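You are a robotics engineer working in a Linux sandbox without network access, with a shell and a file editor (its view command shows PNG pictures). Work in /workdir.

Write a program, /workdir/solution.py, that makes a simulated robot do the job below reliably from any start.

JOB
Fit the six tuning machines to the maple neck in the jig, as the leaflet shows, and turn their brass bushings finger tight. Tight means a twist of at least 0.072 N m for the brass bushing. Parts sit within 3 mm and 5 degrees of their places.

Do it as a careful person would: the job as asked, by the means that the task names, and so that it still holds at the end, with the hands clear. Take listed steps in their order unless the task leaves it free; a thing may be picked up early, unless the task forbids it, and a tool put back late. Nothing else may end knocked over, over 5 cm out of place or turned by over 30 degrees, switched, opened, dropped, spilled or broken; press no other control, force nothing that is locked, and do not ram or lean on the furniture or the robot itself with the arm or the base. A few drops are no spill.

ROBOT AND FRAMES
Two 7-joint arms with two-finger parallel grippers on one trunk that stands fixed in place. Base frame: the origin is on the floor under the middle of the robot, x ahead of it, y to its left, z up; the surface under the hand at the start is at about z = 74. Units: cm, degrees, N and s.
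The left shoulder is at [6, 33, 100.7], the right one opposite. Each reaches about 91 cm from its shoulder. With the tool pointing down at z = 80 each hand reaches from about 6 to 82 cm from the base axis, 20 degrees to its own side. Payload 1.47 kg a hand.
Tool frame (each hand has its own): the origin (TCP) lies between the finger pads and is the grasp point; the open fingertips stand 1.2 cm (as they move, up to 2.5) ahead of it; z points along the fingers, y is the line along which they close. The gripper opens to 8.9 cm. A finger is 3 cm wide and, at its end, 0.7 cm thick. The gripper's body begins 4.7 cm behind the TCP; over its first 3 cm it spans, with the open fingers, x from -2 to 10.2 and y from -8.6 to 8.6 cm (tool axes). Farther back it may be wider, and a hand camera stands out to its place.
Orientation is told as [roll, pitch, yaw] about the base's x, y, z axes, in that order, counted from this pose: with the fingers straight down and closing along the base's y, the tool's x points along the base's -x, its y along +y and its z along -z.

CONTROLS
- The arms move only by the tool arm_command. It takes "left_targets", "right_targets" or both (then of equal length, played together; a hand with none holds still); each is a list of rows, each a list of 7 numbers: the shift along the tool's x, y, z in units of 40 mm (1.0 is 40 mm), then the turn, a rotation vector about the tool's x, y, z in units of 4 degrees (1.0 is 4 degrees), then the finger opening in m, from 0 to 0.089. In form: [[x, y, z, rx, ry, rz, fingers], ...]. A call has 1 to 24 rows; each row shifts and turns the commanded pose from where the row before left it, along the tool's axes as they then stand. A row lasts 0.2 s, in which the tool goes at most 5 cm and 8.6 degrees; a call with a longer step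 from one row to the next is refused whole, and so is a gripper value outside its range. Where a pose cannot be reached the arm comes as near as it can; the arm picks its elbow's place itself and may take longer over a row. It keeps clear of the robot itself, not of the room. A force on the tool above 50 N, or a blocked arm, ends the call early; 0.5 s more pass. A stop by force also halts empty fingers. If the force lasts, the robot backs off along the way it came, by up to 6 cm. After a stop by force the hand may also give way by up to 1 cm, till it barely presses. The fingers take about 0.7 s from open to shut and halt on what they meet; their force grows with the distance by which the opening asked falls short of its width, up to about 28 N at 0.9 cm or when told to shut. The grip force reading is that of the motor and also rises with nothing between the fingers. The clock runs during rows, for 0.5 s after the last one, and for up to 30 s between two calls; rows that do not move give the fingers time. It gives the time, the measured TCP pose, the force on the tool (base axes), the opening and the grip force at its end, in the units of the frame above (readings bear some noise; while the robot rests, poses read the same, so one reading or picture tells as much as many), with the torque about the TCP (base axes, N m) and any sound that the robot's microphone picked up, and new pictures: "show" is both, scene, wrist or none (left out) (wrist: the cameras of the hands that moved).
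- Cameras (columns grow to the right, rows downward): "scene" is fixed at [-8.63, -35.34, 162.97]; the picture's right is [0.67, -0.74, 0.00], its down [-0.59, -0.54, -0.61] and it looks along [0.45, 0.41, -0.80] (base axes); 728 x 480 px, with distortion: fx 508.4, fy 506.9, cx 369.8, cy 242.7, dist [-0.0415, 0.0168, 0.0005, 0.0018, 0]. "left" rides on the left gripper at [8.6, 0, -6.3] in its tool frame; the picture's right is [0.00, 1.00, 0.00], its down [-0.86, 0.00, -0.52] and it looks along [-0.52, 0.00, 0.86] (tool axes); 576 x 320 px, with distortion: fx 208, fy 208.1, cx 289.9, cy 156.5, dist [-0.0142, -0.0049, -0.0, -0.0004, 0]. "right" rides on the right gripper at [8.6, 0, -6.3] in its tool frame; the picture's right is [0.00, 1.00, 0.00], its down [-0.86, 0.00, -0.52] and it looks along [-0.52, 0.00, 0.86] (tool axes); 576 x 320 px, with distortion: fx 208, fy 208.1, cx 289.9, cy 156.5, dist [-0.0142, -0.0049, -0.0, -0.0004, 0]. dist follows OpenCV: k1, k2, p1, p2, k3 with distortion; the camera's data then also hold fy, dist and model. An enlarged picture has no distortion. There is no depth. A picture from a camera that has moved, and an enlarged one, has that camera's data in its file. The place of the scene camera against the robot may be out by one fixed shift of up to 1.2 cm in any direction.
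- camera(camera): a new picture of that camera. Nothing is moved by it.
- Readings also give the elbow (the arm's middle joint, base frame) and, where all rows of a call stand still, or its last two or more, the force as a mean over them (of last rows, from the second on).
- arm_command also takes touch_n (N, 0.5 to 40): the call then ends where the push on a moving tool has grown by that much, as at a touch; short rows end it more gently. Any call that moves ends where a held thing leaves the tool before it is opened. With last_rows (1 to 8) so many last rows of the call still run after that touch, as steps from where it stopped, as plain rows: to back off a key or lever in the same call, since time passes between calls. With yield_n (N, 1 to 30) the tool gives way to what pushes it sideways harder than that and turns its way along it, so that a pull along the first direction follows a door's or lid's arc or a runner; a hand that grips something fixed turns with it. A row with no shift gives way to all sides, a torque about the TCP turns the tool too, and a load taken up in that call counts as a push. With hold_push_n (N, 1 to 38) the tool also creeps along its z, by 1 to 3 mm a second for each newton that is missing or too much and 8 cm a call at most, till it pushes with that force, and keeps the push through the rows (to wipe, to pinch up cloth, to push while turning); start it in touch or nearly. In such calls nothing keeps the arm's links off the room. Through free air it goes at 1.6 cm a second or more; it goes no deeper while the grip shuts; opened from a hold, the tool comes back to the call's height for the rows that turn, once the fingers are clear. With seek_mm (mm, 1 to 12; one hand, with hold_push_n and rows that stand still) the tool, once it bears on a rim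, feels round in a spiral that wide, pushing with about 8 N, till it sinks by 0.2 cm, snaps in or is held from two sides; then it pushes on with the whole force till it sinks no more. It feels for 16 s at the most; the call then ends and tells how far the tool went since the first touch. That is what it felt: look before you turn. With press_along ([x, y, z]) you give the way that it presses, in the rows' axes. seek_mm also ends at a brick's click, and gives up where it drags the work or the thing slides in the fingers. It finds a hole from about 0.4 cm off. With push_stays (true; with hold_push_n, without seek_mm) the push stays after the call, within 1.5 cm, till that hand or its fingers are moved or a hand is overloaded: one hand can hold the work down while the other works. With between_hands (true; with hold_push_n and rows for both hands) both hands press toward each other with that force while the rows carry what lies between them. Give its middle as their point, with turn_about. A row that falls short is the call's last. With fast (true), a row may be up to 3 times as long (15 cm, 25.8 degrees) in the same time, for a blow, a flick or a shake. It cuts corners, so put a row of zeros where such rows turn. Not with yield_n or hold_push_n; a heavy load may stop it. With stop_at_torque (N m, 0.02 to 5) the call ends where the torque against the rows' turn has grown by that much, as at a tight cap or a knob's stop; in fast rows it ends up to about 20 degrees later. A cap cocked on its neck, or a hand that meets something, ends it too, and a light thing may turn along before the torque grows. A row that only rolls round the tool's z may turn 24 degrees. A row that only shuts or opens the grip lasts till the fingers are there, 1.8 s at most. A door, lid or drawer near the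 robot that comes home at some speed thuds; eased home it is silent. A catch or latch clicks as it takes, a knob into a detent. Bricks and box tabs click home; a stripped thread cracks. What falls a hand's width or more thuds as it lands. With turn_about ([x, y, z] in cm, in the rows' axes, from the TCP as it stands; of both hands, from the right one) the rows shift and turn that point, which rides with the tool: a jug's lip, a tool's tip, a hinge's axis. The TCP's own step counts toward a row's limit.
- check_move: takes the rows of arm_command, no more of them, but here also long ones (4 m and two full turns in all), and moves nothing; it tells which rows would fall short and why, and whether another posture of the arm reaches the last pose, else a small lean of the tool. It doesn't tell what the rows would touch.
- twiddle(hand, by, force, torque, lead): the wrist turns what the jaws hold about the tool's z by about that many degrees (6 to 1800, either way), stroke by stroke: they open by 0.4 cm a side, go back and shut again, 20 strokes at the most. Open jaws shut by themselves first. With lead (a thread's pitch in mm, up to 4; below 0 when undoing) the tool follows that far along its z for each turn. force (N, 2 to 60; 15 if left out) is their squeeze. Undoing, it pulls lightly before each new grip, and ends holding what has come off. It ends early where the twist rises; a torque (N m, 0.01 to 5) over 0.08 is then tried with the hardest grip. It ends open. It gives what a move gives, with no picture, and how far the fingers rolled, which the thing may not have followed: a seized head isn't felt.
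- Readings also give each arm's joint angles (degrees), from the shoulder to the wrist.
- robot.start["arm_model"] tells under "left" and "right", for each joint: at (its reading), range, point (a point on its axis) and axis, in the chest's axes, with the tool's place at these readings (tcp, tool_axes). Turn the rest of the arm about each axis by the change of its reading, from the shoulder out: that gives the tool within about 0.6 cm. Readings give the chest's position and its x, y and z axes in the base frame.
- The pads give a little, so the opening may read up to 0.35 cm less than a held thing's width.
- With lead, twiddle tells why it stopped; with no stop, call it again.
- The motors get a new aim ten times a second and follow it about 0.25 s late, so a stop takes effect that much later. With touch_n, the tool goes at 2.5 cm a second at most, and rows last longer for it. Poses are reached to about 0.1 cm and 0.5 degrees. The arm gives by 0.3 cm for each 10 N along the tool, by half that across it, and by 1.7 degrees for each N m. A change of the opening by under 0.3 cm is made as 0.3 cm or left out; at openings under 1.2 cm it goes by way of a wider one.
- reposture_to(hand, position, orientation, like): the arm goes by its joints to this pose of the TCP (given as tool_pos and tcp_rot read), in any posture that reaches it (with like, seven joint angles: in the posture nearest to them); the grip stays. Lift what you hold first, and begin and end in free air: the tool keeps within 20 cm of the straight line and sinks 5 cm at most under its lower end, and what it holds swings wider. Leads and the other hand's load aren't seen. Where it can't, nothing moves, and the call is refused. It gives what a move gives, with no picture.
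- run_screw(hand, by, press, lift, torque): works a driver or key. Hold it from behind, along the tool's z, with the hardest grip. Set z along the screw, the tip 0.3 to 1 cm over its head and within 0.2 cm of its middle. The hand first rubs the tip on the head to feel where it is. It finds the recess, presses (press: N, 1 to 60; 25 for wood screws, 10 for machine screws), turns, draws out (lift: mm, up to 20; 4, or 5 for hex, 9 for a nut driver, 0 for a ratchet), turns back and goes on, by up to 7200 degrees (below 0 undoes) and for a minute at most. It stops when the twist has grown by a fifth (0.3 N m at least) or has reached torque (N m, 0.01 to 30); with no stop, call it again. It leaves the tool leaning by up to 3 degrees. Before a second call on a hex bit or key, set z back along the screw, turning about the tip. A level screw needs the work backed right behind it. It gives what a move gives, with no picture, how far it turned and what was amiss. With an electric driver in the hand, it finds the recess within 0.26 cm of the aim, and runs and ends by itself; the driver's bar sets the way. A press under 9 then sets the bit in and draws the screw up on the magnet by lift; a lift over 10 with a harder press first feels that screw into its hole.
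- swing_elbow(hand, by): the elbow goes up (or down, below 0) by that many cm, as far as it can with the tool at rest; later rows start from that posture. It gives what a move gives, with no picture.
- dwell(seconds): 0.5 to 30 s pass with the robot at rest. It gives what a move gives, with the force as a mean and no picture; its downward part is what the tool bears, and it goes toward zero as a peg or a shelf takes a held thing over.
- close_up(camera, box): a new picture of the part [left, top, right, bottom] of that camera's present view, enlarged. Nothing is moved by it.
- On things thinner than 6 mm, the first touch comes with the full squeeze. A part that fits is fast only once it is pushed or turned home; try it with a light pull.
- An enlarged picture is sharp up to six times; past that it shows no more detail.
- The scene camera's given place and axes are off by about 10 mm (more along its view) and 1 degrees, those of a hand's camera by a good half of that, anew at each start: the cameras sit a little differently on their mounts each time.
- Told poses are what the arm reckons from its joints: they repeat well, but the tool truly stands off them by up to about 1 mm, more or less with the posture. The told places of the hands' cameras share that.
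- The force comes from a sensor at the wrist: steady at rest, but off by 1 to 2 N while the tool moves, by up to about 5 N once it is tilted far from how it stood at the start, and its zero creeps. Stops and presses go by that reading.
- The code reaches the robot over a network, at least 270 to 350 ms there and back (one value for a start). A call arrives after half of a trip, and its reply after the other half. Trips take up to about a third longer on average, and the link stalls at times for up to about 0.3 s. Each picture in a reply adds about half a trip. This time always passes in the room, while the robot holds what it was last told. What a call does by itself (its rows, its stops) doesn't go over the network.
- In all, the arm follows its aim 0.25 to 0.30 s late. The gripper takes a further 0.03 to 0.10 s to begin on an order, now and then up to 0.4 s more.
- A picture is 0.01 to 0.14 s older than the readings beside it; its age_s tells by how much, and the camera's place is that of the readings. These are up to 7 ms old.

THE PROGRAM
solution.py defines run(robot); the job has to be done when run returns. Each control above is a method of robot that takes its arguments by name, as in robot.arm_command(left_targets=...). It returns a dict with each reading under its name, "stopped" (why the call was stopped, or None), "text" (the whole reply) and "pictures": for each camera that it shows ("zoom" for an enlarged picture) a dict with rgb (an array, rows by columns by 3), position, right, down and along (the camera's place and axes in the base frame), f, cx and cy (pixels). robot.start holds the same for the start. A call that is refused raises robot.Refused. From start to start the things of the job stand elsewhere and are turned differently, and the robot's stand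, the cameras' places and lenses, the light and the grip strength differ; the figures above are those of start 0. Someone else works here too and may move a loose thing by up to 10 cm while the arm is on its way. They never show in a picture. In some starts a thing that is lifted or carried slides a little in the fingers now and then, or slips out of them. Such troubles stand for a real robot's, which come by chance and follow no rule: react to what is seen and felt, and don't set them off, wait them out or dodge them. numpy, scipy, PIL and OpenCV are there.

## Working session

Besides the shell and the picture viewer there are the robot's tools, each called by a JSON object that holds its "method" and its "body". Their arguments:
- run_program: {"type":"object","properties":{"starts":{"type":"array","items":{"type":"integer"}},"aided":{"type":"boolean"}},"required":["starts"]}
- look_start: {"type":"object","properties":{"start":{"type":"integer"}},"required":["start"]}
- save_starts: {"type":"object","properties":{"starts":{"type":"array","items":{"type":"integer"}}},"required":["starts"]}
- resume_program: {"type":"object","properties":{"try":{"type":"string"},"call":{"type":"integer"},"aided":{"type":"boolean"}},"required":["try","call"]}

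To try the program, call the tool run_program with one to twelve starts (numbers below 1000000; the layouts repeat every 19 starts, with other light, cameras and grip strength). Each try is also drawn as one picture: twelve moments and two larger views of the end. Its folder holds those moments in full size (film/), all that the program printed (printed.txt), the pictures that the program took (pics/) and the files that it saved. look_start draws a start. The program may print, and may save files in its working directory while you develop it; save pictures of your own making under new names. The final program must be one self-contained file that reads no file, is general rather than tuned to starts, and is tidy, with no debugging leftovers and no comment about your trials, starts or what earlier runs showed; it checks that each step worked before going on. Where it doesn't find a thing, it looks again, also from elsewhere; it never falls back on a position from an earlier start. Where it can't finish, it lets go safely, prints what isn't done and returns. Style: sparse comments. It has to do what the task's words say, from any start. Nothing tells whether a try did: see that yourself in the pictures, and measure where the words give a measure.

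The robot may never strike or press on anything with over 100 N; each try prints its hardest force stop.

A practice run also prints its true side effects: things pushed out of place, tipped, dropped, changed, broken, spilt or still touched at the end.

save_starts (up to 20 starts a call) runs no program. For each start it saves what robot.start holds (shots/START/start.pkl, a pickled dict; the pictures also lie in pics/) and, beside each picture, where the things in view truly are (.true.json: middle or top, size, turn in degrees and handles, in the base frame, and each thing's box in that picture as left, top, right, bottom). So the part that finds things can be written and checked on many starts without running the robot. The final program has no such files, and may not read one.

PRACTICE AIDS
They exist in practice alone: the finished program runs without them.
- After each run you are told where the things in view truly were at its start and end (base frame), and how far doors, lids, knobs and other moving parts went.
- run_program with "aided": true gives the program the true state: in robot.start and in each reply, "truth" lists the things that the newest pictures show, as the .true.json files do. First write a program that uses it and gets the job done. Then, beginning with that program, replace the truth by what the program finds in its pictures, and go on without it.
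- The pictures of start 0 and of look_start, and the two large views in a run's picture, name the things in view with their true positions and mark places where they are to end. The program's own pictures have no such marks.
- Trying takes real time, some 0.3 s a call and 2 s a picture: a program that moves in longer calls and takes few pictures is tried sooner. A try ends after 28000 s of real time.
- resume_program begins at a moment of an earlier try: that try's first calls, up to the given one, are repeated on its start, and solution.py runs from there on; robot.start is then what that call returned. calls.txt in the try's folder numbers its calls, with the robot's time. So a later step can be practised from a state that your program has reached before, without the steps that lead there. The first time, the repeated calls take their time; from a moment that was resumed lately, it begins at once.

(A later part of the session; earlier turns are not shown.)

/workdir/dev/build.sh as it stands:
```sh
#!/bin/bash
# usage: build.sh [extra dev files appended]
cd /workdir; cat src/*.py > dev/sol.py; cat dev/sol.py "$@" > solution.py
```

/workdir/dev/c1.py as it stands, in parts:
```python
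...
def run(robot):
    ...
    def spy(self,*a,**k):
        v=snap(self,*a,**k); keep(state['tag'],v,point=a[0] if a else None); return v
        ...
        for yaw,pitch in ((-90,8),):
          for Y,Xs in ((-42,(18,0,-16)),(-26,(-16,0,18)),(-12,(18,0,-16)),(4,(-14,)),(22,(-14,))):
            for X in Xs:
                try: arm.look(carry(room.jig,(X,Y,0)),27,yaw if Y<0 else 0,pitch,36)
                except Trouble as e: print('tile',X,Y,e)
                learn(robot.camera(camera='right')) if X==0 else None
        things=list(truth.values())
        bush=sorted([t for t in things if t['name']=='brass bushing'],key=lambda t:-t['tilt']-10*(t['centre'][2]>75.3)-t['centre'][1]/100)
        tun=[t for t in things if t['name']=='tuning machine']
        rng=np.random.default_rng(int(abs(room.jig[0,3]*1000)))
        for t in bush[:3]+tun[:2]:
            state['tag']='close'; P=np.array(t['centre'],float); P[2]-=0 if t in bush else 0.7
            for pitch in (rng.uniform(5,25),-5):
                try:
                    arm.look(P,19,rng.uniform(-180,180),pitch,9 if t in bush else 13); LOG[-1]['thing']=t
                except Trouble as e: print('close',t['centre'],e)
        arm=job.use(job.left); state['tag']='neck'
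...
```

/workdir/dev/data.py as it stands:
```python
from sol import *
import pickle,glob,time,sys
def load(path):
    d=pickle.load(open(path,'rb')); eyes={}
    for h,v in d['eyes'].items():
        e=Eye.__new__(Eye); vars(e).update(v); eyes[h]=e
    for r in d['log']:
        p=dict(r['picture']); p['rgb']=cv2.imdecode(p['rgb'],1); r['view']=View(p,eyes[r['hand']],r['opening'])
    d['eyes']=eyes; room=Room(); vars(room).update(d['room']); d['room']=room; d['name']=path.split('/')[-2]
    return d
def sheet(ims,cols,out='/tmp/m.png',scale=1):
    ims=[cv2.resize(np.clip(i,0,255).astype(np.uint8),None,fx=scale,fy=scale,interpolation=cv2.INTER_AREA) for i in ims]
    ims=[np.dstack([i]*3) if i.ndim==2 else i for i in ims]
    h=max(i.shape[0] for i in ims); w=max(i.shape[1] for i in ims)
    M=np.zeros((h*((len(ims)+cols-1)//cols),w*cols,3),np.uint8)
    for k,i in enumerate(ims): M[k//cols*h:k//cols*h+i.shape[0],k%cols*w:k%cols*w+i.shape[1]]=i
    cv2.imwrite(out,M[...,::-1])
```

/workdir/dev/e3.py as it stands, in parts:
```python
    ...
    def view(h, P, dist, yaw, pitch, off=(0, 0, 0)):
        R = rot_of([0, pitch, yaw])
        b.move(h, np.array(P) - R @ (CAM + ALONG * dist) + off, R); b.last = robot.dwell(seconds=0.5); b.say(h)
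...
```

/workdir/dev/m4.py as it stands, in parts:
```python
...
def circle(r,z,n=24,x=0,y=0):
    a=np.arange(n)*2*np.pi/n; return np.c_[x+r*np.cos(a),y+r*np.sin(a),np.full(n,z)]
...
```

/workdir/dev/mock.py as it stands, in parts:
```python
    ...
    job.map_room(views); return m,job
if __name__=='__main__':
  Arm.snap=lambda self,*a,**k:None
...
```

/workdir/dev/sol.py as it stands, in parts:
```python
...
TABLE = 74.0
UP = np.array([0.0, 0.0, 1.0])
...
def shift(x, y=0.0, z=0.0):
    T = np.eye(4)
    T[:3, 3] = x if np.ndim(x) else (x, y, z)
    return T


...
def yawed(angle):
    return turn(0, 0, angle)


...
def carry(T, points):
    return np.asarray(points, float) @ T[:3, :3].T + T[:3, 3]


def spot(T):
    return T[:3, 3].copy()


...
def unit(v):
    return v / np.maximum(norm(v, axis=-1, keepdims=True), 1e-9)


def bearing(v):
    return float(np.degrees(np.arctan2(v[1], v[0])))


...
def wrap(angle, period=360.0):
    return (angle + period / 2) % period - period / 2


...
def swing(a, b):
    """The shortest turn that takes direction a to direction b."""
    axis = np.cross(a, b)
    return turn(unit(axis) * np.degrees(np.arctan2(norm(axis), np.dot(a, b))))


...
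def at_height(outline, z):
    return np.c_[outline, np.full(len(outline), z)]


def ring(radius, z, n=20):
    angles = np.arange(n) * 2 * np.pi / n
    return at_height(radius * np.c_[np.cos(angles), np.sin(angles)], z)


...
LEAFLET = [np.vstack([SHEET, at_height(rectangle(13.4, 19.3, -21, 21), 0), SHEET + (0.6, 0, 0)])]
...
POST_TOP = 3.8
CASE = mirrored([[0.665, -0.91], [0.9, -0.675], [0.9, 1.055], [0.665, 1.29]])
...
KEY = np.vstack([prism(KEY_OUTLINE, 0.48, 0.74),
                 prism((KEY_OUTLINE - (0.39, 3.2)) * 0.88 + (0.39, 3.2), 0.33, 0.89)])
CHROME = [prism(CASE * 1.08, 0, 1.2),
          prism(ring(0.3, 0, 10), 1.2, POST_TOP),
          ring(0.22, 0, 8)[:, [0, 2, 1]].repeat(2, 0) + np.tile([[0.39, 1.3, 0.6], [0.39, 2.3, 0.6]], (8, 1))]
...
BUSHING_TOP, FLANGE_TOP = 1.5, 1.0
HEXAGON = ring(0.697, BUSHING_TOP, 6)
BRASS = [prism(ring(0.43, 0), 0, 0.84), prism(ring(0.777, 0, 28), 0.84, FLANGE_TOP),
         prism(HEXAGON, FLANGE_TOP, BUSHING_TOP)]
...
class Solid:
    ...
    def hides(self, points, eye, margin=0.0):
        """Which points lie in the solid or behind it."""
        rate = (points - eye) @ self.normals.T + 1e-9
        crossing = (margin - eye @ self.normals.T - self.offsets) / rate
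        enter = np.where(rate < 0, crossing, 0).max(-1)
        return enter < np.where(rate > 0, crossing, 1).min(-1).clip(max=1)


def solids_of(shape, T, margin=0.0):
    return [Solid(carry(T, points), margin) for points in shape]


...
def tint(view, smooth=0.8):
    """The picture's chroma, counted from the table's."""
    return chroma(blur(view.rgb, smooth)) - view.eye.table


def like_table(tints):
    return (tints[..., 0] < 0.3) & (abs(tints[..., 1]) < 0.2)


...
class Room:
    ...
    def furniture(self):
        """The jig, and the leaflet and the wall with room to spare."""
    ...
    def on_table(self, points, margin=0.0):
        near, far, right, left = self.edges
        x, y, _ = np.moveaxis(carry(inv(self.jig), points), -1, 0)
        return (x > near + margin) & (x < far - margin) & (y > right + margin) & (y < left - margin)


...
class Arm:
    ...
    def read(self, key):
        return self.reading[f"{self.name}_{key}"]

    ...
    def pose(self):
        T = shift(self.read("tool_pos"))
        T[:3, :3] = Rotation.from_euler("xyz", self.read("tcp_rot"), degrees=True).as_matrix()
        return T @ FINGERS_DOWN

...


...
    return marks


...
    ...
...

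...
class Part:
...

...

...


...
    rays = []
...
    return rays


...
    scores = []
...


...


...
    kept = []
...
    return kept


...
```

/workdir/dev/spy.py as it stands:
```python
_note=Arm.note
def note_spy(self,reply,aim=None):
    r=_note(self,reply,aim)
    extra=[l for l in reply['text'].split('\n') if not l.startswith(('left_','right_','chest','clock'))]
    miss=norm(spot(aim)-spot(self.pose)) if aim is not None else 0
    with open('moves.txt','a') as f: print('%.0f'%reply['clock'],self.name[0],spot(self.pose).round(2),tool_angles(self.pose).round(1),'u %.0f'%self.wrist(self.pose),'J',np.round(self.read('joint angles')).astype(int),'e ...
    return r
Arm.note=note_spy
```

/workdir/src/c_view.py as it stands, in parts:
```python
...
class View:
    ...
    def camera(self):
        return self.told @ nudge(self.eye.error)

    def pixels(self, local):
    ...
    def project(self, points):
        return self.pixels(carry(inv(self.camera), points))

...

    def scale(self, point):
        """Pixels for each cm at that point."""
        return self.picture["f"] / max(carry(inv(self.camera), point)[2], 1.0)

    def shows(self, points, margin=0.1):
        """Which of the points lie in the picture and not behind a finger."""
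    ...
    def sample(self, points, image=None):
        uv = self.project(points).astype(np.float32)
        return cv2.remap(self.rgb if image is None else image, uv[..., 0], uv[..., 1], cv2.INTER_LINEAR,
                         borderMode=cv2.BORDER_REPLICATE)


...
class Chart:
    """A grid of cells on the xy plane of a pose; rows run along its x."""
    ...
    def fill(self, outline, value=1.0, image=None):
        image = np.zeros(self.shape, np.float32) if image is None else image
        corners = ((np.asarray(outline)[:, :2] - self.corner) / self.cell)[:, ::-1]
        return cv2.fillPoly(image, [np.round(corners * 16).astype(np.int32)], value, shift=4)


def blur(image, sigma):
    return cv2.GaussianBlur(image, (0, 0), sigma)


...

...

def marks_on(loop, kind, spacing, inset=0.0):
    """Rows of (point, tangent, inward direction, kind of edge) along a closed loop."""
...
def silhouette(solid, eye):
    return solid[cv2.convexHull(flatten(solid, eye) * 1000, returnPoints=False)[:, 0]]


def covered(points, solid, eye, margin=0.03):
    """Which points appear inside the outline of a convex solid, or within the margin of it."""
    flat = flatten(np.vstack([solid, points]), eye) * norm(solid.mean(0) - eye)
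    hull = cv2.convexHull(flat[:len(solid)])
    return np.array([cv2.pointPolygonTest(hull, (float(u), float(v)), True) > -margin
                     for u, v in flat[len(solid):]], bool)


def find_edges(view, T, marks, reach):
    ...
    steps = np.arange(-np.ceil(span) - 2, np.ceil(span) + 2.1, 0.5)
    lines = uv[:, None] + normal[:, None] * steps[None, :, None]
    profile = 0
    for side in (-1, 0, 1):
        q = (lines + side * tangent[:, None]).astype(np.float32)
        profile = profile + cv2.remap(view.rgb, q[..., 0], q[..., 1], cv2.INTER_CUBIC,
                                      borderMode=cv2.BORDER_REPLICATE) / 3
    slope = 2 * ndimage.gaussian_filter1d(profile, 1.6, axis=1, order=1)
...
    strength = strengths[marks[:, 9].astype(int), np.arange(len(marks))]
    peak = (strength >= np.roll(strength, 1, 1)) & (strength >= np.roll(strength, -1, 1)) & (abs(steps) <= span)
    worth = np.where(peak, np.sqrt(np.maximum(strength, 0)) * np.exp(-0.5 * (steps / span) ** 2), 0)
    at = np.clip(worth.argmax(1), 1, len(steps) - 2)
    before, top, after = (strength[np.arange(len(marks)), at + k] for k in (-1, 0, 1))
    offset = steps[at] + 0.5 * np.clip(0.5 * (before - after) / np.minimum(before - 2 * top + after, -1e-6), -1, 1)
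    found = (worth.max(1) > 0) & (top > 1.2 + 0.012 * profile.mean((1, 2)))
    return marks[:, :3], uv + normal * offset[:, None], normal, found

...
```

```bash
cd /workdir
grep -h "reach\|clear" runs/016_start104/moves.txt runs/016_start103/moves.txt | cut -c1-330
cat > src/g_parts.py <<'E'
# ---------------------------------------------------------------- finding the small parts

def resting(shape, down):
    """The pose of a thing that lies on a level plane with that side of it down."""
    T = swing(unit(np.array(down, float)) + (1e-6, 0, 0), -UP)
    return shift(0, 0, -carry(T, np.vstack(shape))[:, 2].min()) @ T


def outline_marks(shape, index, eye, kind, spacing):
    """Marks on the outline of one of a thing's solids, where the others leave it free."""
    marks = marks_on(silhouette(shape[index], eye), kind, spacing)
    for other in shape[:index] + shape[index + 1:]:
        marks = marks[~covered(marks[:, :3], other, eye)]
    return marks


class Tuner:
    name = "tuning machine"
    shape = [KEY] + CHROME
    anchor, radius, seed_size = KEY.mean(0), 5.2, (0.42, 1.2, 5.5)
    sides = [(1, 0, 0), (-1, 0, 0), (0, -1, 0), (0, -1, 0.25), (1, -0.2, 0.27), (-1, 0.15, 0.27), (0, 0.8, 0.8)]
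    rests = [np.eye(4)] + [resting([KEY] + CHROME, side) for side in sides]

    @staticmethod
    def signal(view):
        return np.clip(tint(view)[..., 0], 0, 0.5)

    @staticmethod
    def seeds(view):
        tints, light = tint(view), blur(view.rgb[..., 1], 1.0)
        table = np.median(light[like_table(tints)]) if like_table(tints).any() else 60
        return (tints[..., 0] > 0.3) & (tints[..., 1] < 0.15) & (light > 1.1 * table)

    @staticmethod
    def paint(T):
        """Chrome shows the table on its sides."""
        case, post, stem = (carry(T, solid) for solid in CHROME)
        top = case[case[:, 2] > case[:, 2].max() - 0.6]
        return [(case, 0.25), (stem, 0.7), (top, 0.9), (carry(T, KEY), 1.0), (post, 0.45)]

    @staticmethod
    def marks(eye):
        marks = [outline_marks(Tuner.shape, 0, eye, LIGHT_INSIDE, 0.16)]
        if eye[2] > POST_TOP + 3:
            face = marks_on(at_height(CASE, 1.2), ANY_EDGE, 0.25, 0.08)
            marks += [face[~covered(face[:, :3], CHROME[1], eye, 0.15)], marks_on(ring(0.205, POST_TOP), ANY_EDGE, 0.08)]
        else:
            marks += [outline_marks(Tuner.shape, k, eye, ANY_EDGE, 0.25) for k in (1, 2)]
        return np.vstack(marks)


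class Bushing:
    name = "bushing"
    shape = BRASS
    anchor, radius, seed_size = np.array([0, 0, 0.92]), 1.5, (0.3, 0.7, 3.8)
    rests = [resting(BRASS, side) for side in ((0, 0, -1), (0, 0, 1), (0, -1, -0.41), (0, -1, 0.35))]

    @staticmethod
    def signal(view):
        return np.clip(tint(view)[..., 1], 0.2, 0.7)

    @staticmethod
    def seeds(view):
        return ndimage.binary_fill_holes(tint(view)[..., 1] > 0.47)

    @staticmethod
    def paint(T):
        return [(carry(T, solid), 1.0) for solid in BRASS]

    @staticmethod
    def marks(eye):
        marks = [outline_marks(BRASS, k, eye, YELLOW_INSIDE, 0.09) for k in range(3)]
        rise = unit(eye)[2]
        if abs(rise) > 0.35:
            marks.append(marks_on(ring(0.31, BUSHING_TOP if rise > 0 else 0), ANY_EDGE, 0.08))
            marks.append(marks_on(HEXAGON if rise > 0 else ring(0.43, 0), ANY_EDGE, 0.12, 0.06 if rise > 0 else 0))
        return np.vstack(marks)


class Part:
    """A small part at a known pose."""

    def __init__(self, kind, pose, score=0.0):
        self.kind, self.score, self.tries = kind, score, 0
        self.put(pose)

    def put(self, pose):
        self.pose, self.solids = pose, solids_of(self.kind.shape, pose)
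        self.anchor = carry(pose, self.kind.anchor)


def sightings(view, kind):
    """Directions from the camera to the patches that may be such a part."""
    core, least, most = kind.seed_size
    eye = spot(view.camera)
    scale = view.picture["f"] / (eye[2] - TABLE - 1) * abs(view.camera[2, 2])
    disc = cv2.getStructuringElement(cv2.MORPH_ELLIPSE, (int(core * scale) * 2 + 1,) * 2)
    _, _, stats, middles = cv2.connectedComponentsWithStats(
        cv2.morphologyEx(kind.seeds(view).astype(np.uint8), cv2.MORPH_OPEN, disc))
    rays = []
    for area, middle in zip(stats[1:, 4], middles[1:]):
        ray = view.ray(middle)
        point = level_point(eye, ray, TABLE + 1)
        if ray[2] < -0.3 and least < area / view.scale(point) ** 2 * (ray @ view.camera[:3, 2]) < most and view.shows(point, 0.5):
            rays.append(ray)
    return rays


def level_point(eye, ray, z):
    return eye + ray * (z - eye[2]) / ray[2]


def likeness(view, kind, poses):
    """For each pose of a part, how well its painted picture correlates with the view."""
    middle = carry(poses[0], kind.anchor)
    look = swing(UP, unit(spot(view.camera) - middle))
    chart = Chart(shift(middle) @ look, (-kind.radius, kind.radius), (-kind.radius, kind.radius), kind.radius / 32)
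    laid, seen = view.sample(chart.points, kind.signal(view)), view.shows(chart.points, 0.2)
    distance = norm(spot(view.camera) - middle)
    scores = []
    for T in poses:
        pattern = np.zeros(chart.shape, np.float32)
        for solid, tone in kind.paint(T):
            local = carry(inv(chart.T), solid)
            flat = (local[:, :2] * distance / (distance - local[:, 2:])).astype(np.float32)
            chart.fill(cv2.convexHull(flat)[:, 0], tone, pattern)
        near = (cv2.dilate(pattern, np.ones((9, 9))) > 0) & seen
        a, b = blur(pattern, 0.7)[near], laid[near]
        scores.append(np.corrcoef(a, b)[0, 1] if len(a) > 50 and a.std() * b.std() > 1e-6 else 0.0)
    return np.array(scores)


def anchored(kind, rest, point, step=10):
    """A resting pose turned every way about its anchor."""
    return [shift(point) @ yawed(angle) @ shift(-carry(rest, kind.anchor)) @ rest for angle in range(0, 360, step)]


def spot_parts(view, kind, room):
    """Parts that a view suggests, taken to stand upright on the table."""
    eye, parts = spot(view.camera), []
    screens = solids_of(LEAFLET, room.leaflet) + (room.neck.solids if room.neck and kind is Tuner else [])
    for ray in sightings(view, kind):
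        point = level_point(eye, ray, room.jig[2, 3] + kind.anchor[2])
        if room.on_table(point, 0.5) and not any(solid.hides(point, eye, 0.3) for solid in screens):
            poses = anchored(kind, kind.rests[0], point, 10 if kind is Tuner else 360)
            scores = likeness(view, kind, poses)
            parts.append(Part(kind, poses[scores.argmax()], scores.max()))
    kept = []
    for part in sorted(parts, key=lambda part: -part.score):
        if part.score > 0.45 and not any(solid.distance(part.anchor) < 0.7 for other in kept for solid in other.solids):
            kept.append(part)
    return kept


E
python3 - <<'E'
p='/workdir/src/c_view.py'; s=open(p).read()
s=s.replace('''    def scale(self, point):''','''    def ray(self, pixel):
        p, local = self.picture, np.array([0.0, 0.0, 1.0])
        for _ in range(6):
            local[:2] += (pixel - self.pixels(local)) / p["f"]
        return self.camera[:3, :3] @ unit(local)

    def scale(self, point):''')
s=s.replace("ANY_EDGE, LIGHT_INSIDE, DARK_INSIDE, RED_INSIDE, RED_OUTSIDE = range(5)","ANY_EDGE, LIGHT_INSIDE, DARK_INSIDE, RED_INSIDE, RED_OUTSIDE, YELLOW_INSIDE = range(6)")
s=s.replace('''    strengths = np.stack([norm(slope, axis=2) / 1.5, slope.mean(2), -slope.mean(2), slope[..., 0], -slope[..., 0]])
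''','''    level = profile.mean(1, keepdims=True) + 8
    yellow = (slope[..., 1] / level[..., 1] - slope[..., 2] / level[..., 2]) * level[..., 1]
    strengths = np.stack([norm(slope, axis=2) / 1.5, slope.mean(2), -slope.mean(2), slope[..., 0], -slope[..., 0], yellow])
''')
open(p,'w').write(s)
E
dev/build.sh dev/spy.py dev/c1.py
cat > dev/t4.py <<'E'
from data import *
def truth_pose(t):
    if t['name'][0]=='t': return shift(t['centre'][0],t['centre'][1],74)@yawed(t['yaw']-0)@shift(-0.26,-1.5,0)
    return shift(t['centre'][0],t['centre'][1],t['foot_top_z'][0])@yawed(t['yaw']+30)
if __name__=='__main__':
  bad=[]; stats={'t':[],'b':[]}
  for p in sorted(glob.glob('/workdir/runs/01[346]*/data.pkl')):
    d=load(p); tiles=[r['view'] for r in d['log'] if r['tag']=='tile']
    if not tiles: continue
    t0=time.time(); out=[]
    for kind,c in ((Tuner,'t'),(Bushing,'b')):
        tr=[t for t in d['truth'] if t['name'][:2] in(('tu',) if c=='t' else ('br',))]
        A=np.array([carry(truth_pose(t),kind.anchor) for t in tr]); hits=np.zeros(len(tr),int); fp=[]; miss=0
        for v in tiles:
            ps=spot_parts(v,kind,d['room']); got=set()
            for q in ps:
                e=norm((A-q.anchor)[:,:2],axis=1); k=e.argmin()
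                dy=abs(wrap(bearing(q.pose[:3,0])-tr[k]['yaw'])) if c=='t' else 0
                if e[k]<1.3 and dy<25: hits[k]+=1; got.add(k); stats[c].append((q.score,e[k],dy))
                else: fp.append(round(q.score,2)); bad.append(('F%s %.2f'%(c,q.score),v,q.anchor))
            for k in range(len(tr)):
                ringp=A[k]+ring(1.3 if c=='b' else 1.6,0,8)
                if k not in got and v.shows(ringp,0.5).all() and not any(s.hides(A[k],spot(v.camera)) for s in d['room'].furniture()): miss+=1; bad.append(('M'+c,v,A[k]))
        out.append(f'{c} hits {hits} miss {miss} fp {fp}')
    print(d['name'],*out,'%.1fs'%(time.time()-t0))
  for c in stats: a=np.array(stats[c]); print(c,np.percentile(a,[1,5,50,95,99],axis=0).round(2).T.tolist())
  ims=[]
  for tag,v,P in bad[:96]:
    u=v.project(P); im=cv2.getRectSubPix(v.rgb,(150,150),(float(u[0]),float(u[1]))).astype(np.uint8); cv2.putText(im,tag,(2,12),0,0.45,(0,255,0),1); cv2.circle(im,(75,75),2,(0,255,0),-1); ims.append(im)
  sheet(ims,12)
E
cd dev; python3 t4.py
```

```text
112 r [23.69 31.6  90.2 ] [13.7 -2.6 -0.2] u 117 J [  60   46   27   64  -22   73 -108] el [ 16 -11 118] w 2.15 F [-0.6, -0.2, -1.0] miss 1.70 ['right hand out of reach, approached as far as the arm can: row 5 (row 5: the arm would meet the other arm; short by 1.8 cm and 2.0 degrees)', "right joints allow a turn about the tool's
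113 r [23.89 31.51 90.33] [13.5 -2.7  0. ] u 117 J [  60   46   27   65  -22   73 -108] el [ 16 -11 118] w 2.15 F [-0.5, 0.0, -0.1] miss 11.19 ['right hand out of reach, approached as far as the arm can: row 1 (row 1: the arm would meet the other arm; short by 3.8 cm and 5.0 degrees)', "right joints allow a turn about the tool's
114 r [23.89 31.51 90.33] [13.5 -2.7 -0.1] u 117 J [  60   46   27   65  -22   73 -108] el [ 16 -11 118] w 2.15 F [-0.4, -0.1, -0.1] miss 12.13 ['right hand out of reach, approached as far as the arm can: row 1 (row 1: the arm would meet the other arm; short by 3.0 cm and 6.0 degrees)', "right joints allow a turn about the tool'
109 r [28.47 30.34 91.15] [12.1 -1.8 -0. ] u 120 J [  77   44  -10   62    6   73 -124] el [ 12 -10 118] w 2.16 F [0.5, 0.0, -0.1] miss 3.24 ['right hand out of reach, approached as far as the arm can: row 5 (row 5: the arm would meet the other arm; short by 3.2 cm and 4.0 degrees)', "right joints allow a turn about the tool's z
013_start1 t hits [3 2 1 2 3 2 0] miss 1 fp [np.float64(0.69), np.float64(0.88)] b hits [1 1 3 3 0 2] miss 0 fp [] 0.8s
013_start18 t hits [3 2 2 2 5 2 0] miss 2 fp [np.float64(0.75), np.float64(0.84), np.float64(0.73), np.float64(0.67)] b hits [2 3 3 3 3 1] miss 0 fp [] 0.7s
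014_start0 t hits [3 1 1 3 2 3] miss 0 fp [np.float64(0.83), np.float64(0.53)] b hits [3 3 2 1 1 3] miss 2 fp [] 0.7s
014_start17 t hits [3 2 3 0 2 2] miss 0 fp [np.float64(0.76)] b hits [2 4 2 2 3 1] miss 0 fp [] 0.7s
014_start18 t hits [3 2 2 2 5 2] miss 0 fp [np.float64(0.71), np.float64(0.67)] b hits [2 3 3 3 3 1] miss 0 fp [] 0.8s
014_start2 t hits [2 2 2 2 3 3] miss 0 fp [np.float64(0.88), np.float64(0.89), np.float64(0.73), np.float64(0.7), np.float64(0.46)] b hits [1 2 0 1 0 2] miss 1 fp [] 0.5s
014_start3 t hits [1 3 3 3 3 1] miss 0 fp [np.float64(0.68), np.float64(0.58), np.float64(0.54), np.float64(0.58)] b hits [0 2 0 2 2 2] miss 0 fp [] 0.6s
016_start100 t hits [3 3 3 1 1 3] miss 0 fp [np.float64(0.84), np.float64(0.89), np.float64(0.51), np.float64(0.9)] b hits [2 2 2 1 2 2] miss 0 fp [] 0.6s
016_start101 t hits [3 2 4 3 3 2] miss 0 fp [np.float64(0.83), np.float64(0.56)] b hits [1 0 2 2 2 3] miss 1 fp [] 0.6s
016_start102 t hits [1 3 4 2 3 3] miss 0 fp [np.float64(0.82), np.float64(0.76), np.float64(0.49), np.float64(0.8)] b hits [1 2 2 0 1 1] miss 0 fp [] 0.7s
016_start103 t hits [3 3 2 2 2 0] miss 0 fp [np.float64(0.93), np.float64(0.76), np.float64(0.87), np.float64(0.86), np.float64(0.74), np.float64(0.59)] b hits [2 3 3 3 2 3] miss 0 fp [] 0.7s
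016_start104 t hits [2 2 3 3 2 2] miss 0 fp [np.float64(0.84), np.float64(0.79), np.float64(0.87), np.float64(0.82), np.float64(0.91)] b hits [1 1 3 2 3 4] miss 0 fp [] 0.7s
016_start105 t hits [1 3 3 2 2 1] miss 1 fp [np.float64(0.82), np.float64(0.47), np.float64(0.54), np.float64(0.48)] b hits [1 1 1 1 0 3] miss 2 fp [] 0.4s
016_start106 t hits [2 3 1 2 2 4] miss 0 fp [np.float64(0.71), np.float64(0.48), np.float64(0.53), np.float64(0.57)] b hits [3 2 2 2 2 2] miss 1 fp [] 0.6s
016_start107 t hits [2 2 3 1 2 2] miss 0 fp [np.float64(0.52)] b hits [1 2 3 2 1 1] miss 1 fp [] 0.5s
016_start109 t hits [3 1 4 2 2 2 0] miss 3 fp [np.float64(0.75), np.float64(0.46)] b hits [3 1 3 3 2 2] miss 0 fp [] 0.7s
016_start110 t hits [3 2 3 3 3 2] miss 0 fp [np.float64(0.89), np.float64(0.66), np.float64(0.82), np.float64(0.68), np.float64(0.54), np.float64(0.46)] b hits [2 1 2 2 2 3] miss 1 fp [] 0.7s
016_start111 t hits [3 2 3 1 3 3] miss 0 fp [np.float64(0.54), np.float64(0.77), np.float64(0.49), np.float64(0.5)] b hits [2 2 1 2 1 3] miss 0 fp [] 0.7s
016_start99 t hits [2 3 1 3 3 3] miss 0 fp [np.float64(0.73), np.float64(0.69)] b hits [1 4 2 2 2 2] miss 1 fp [] 0.7s
t [[0.71, 0.84, 0.91, 0.96, 0.98], [0.01, 0.03, 0.11, 0.27, 0.42], [0.0, 0.0, 3.0, 6.0, 12.64]]
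b [[0.54, 0.69, 0.94, 0.97, 0.98], [0.02, 0.03, 0.11, 0.51, 0.84], [0.0, 0.0, 0.0, 0.0, 0.0]]
```

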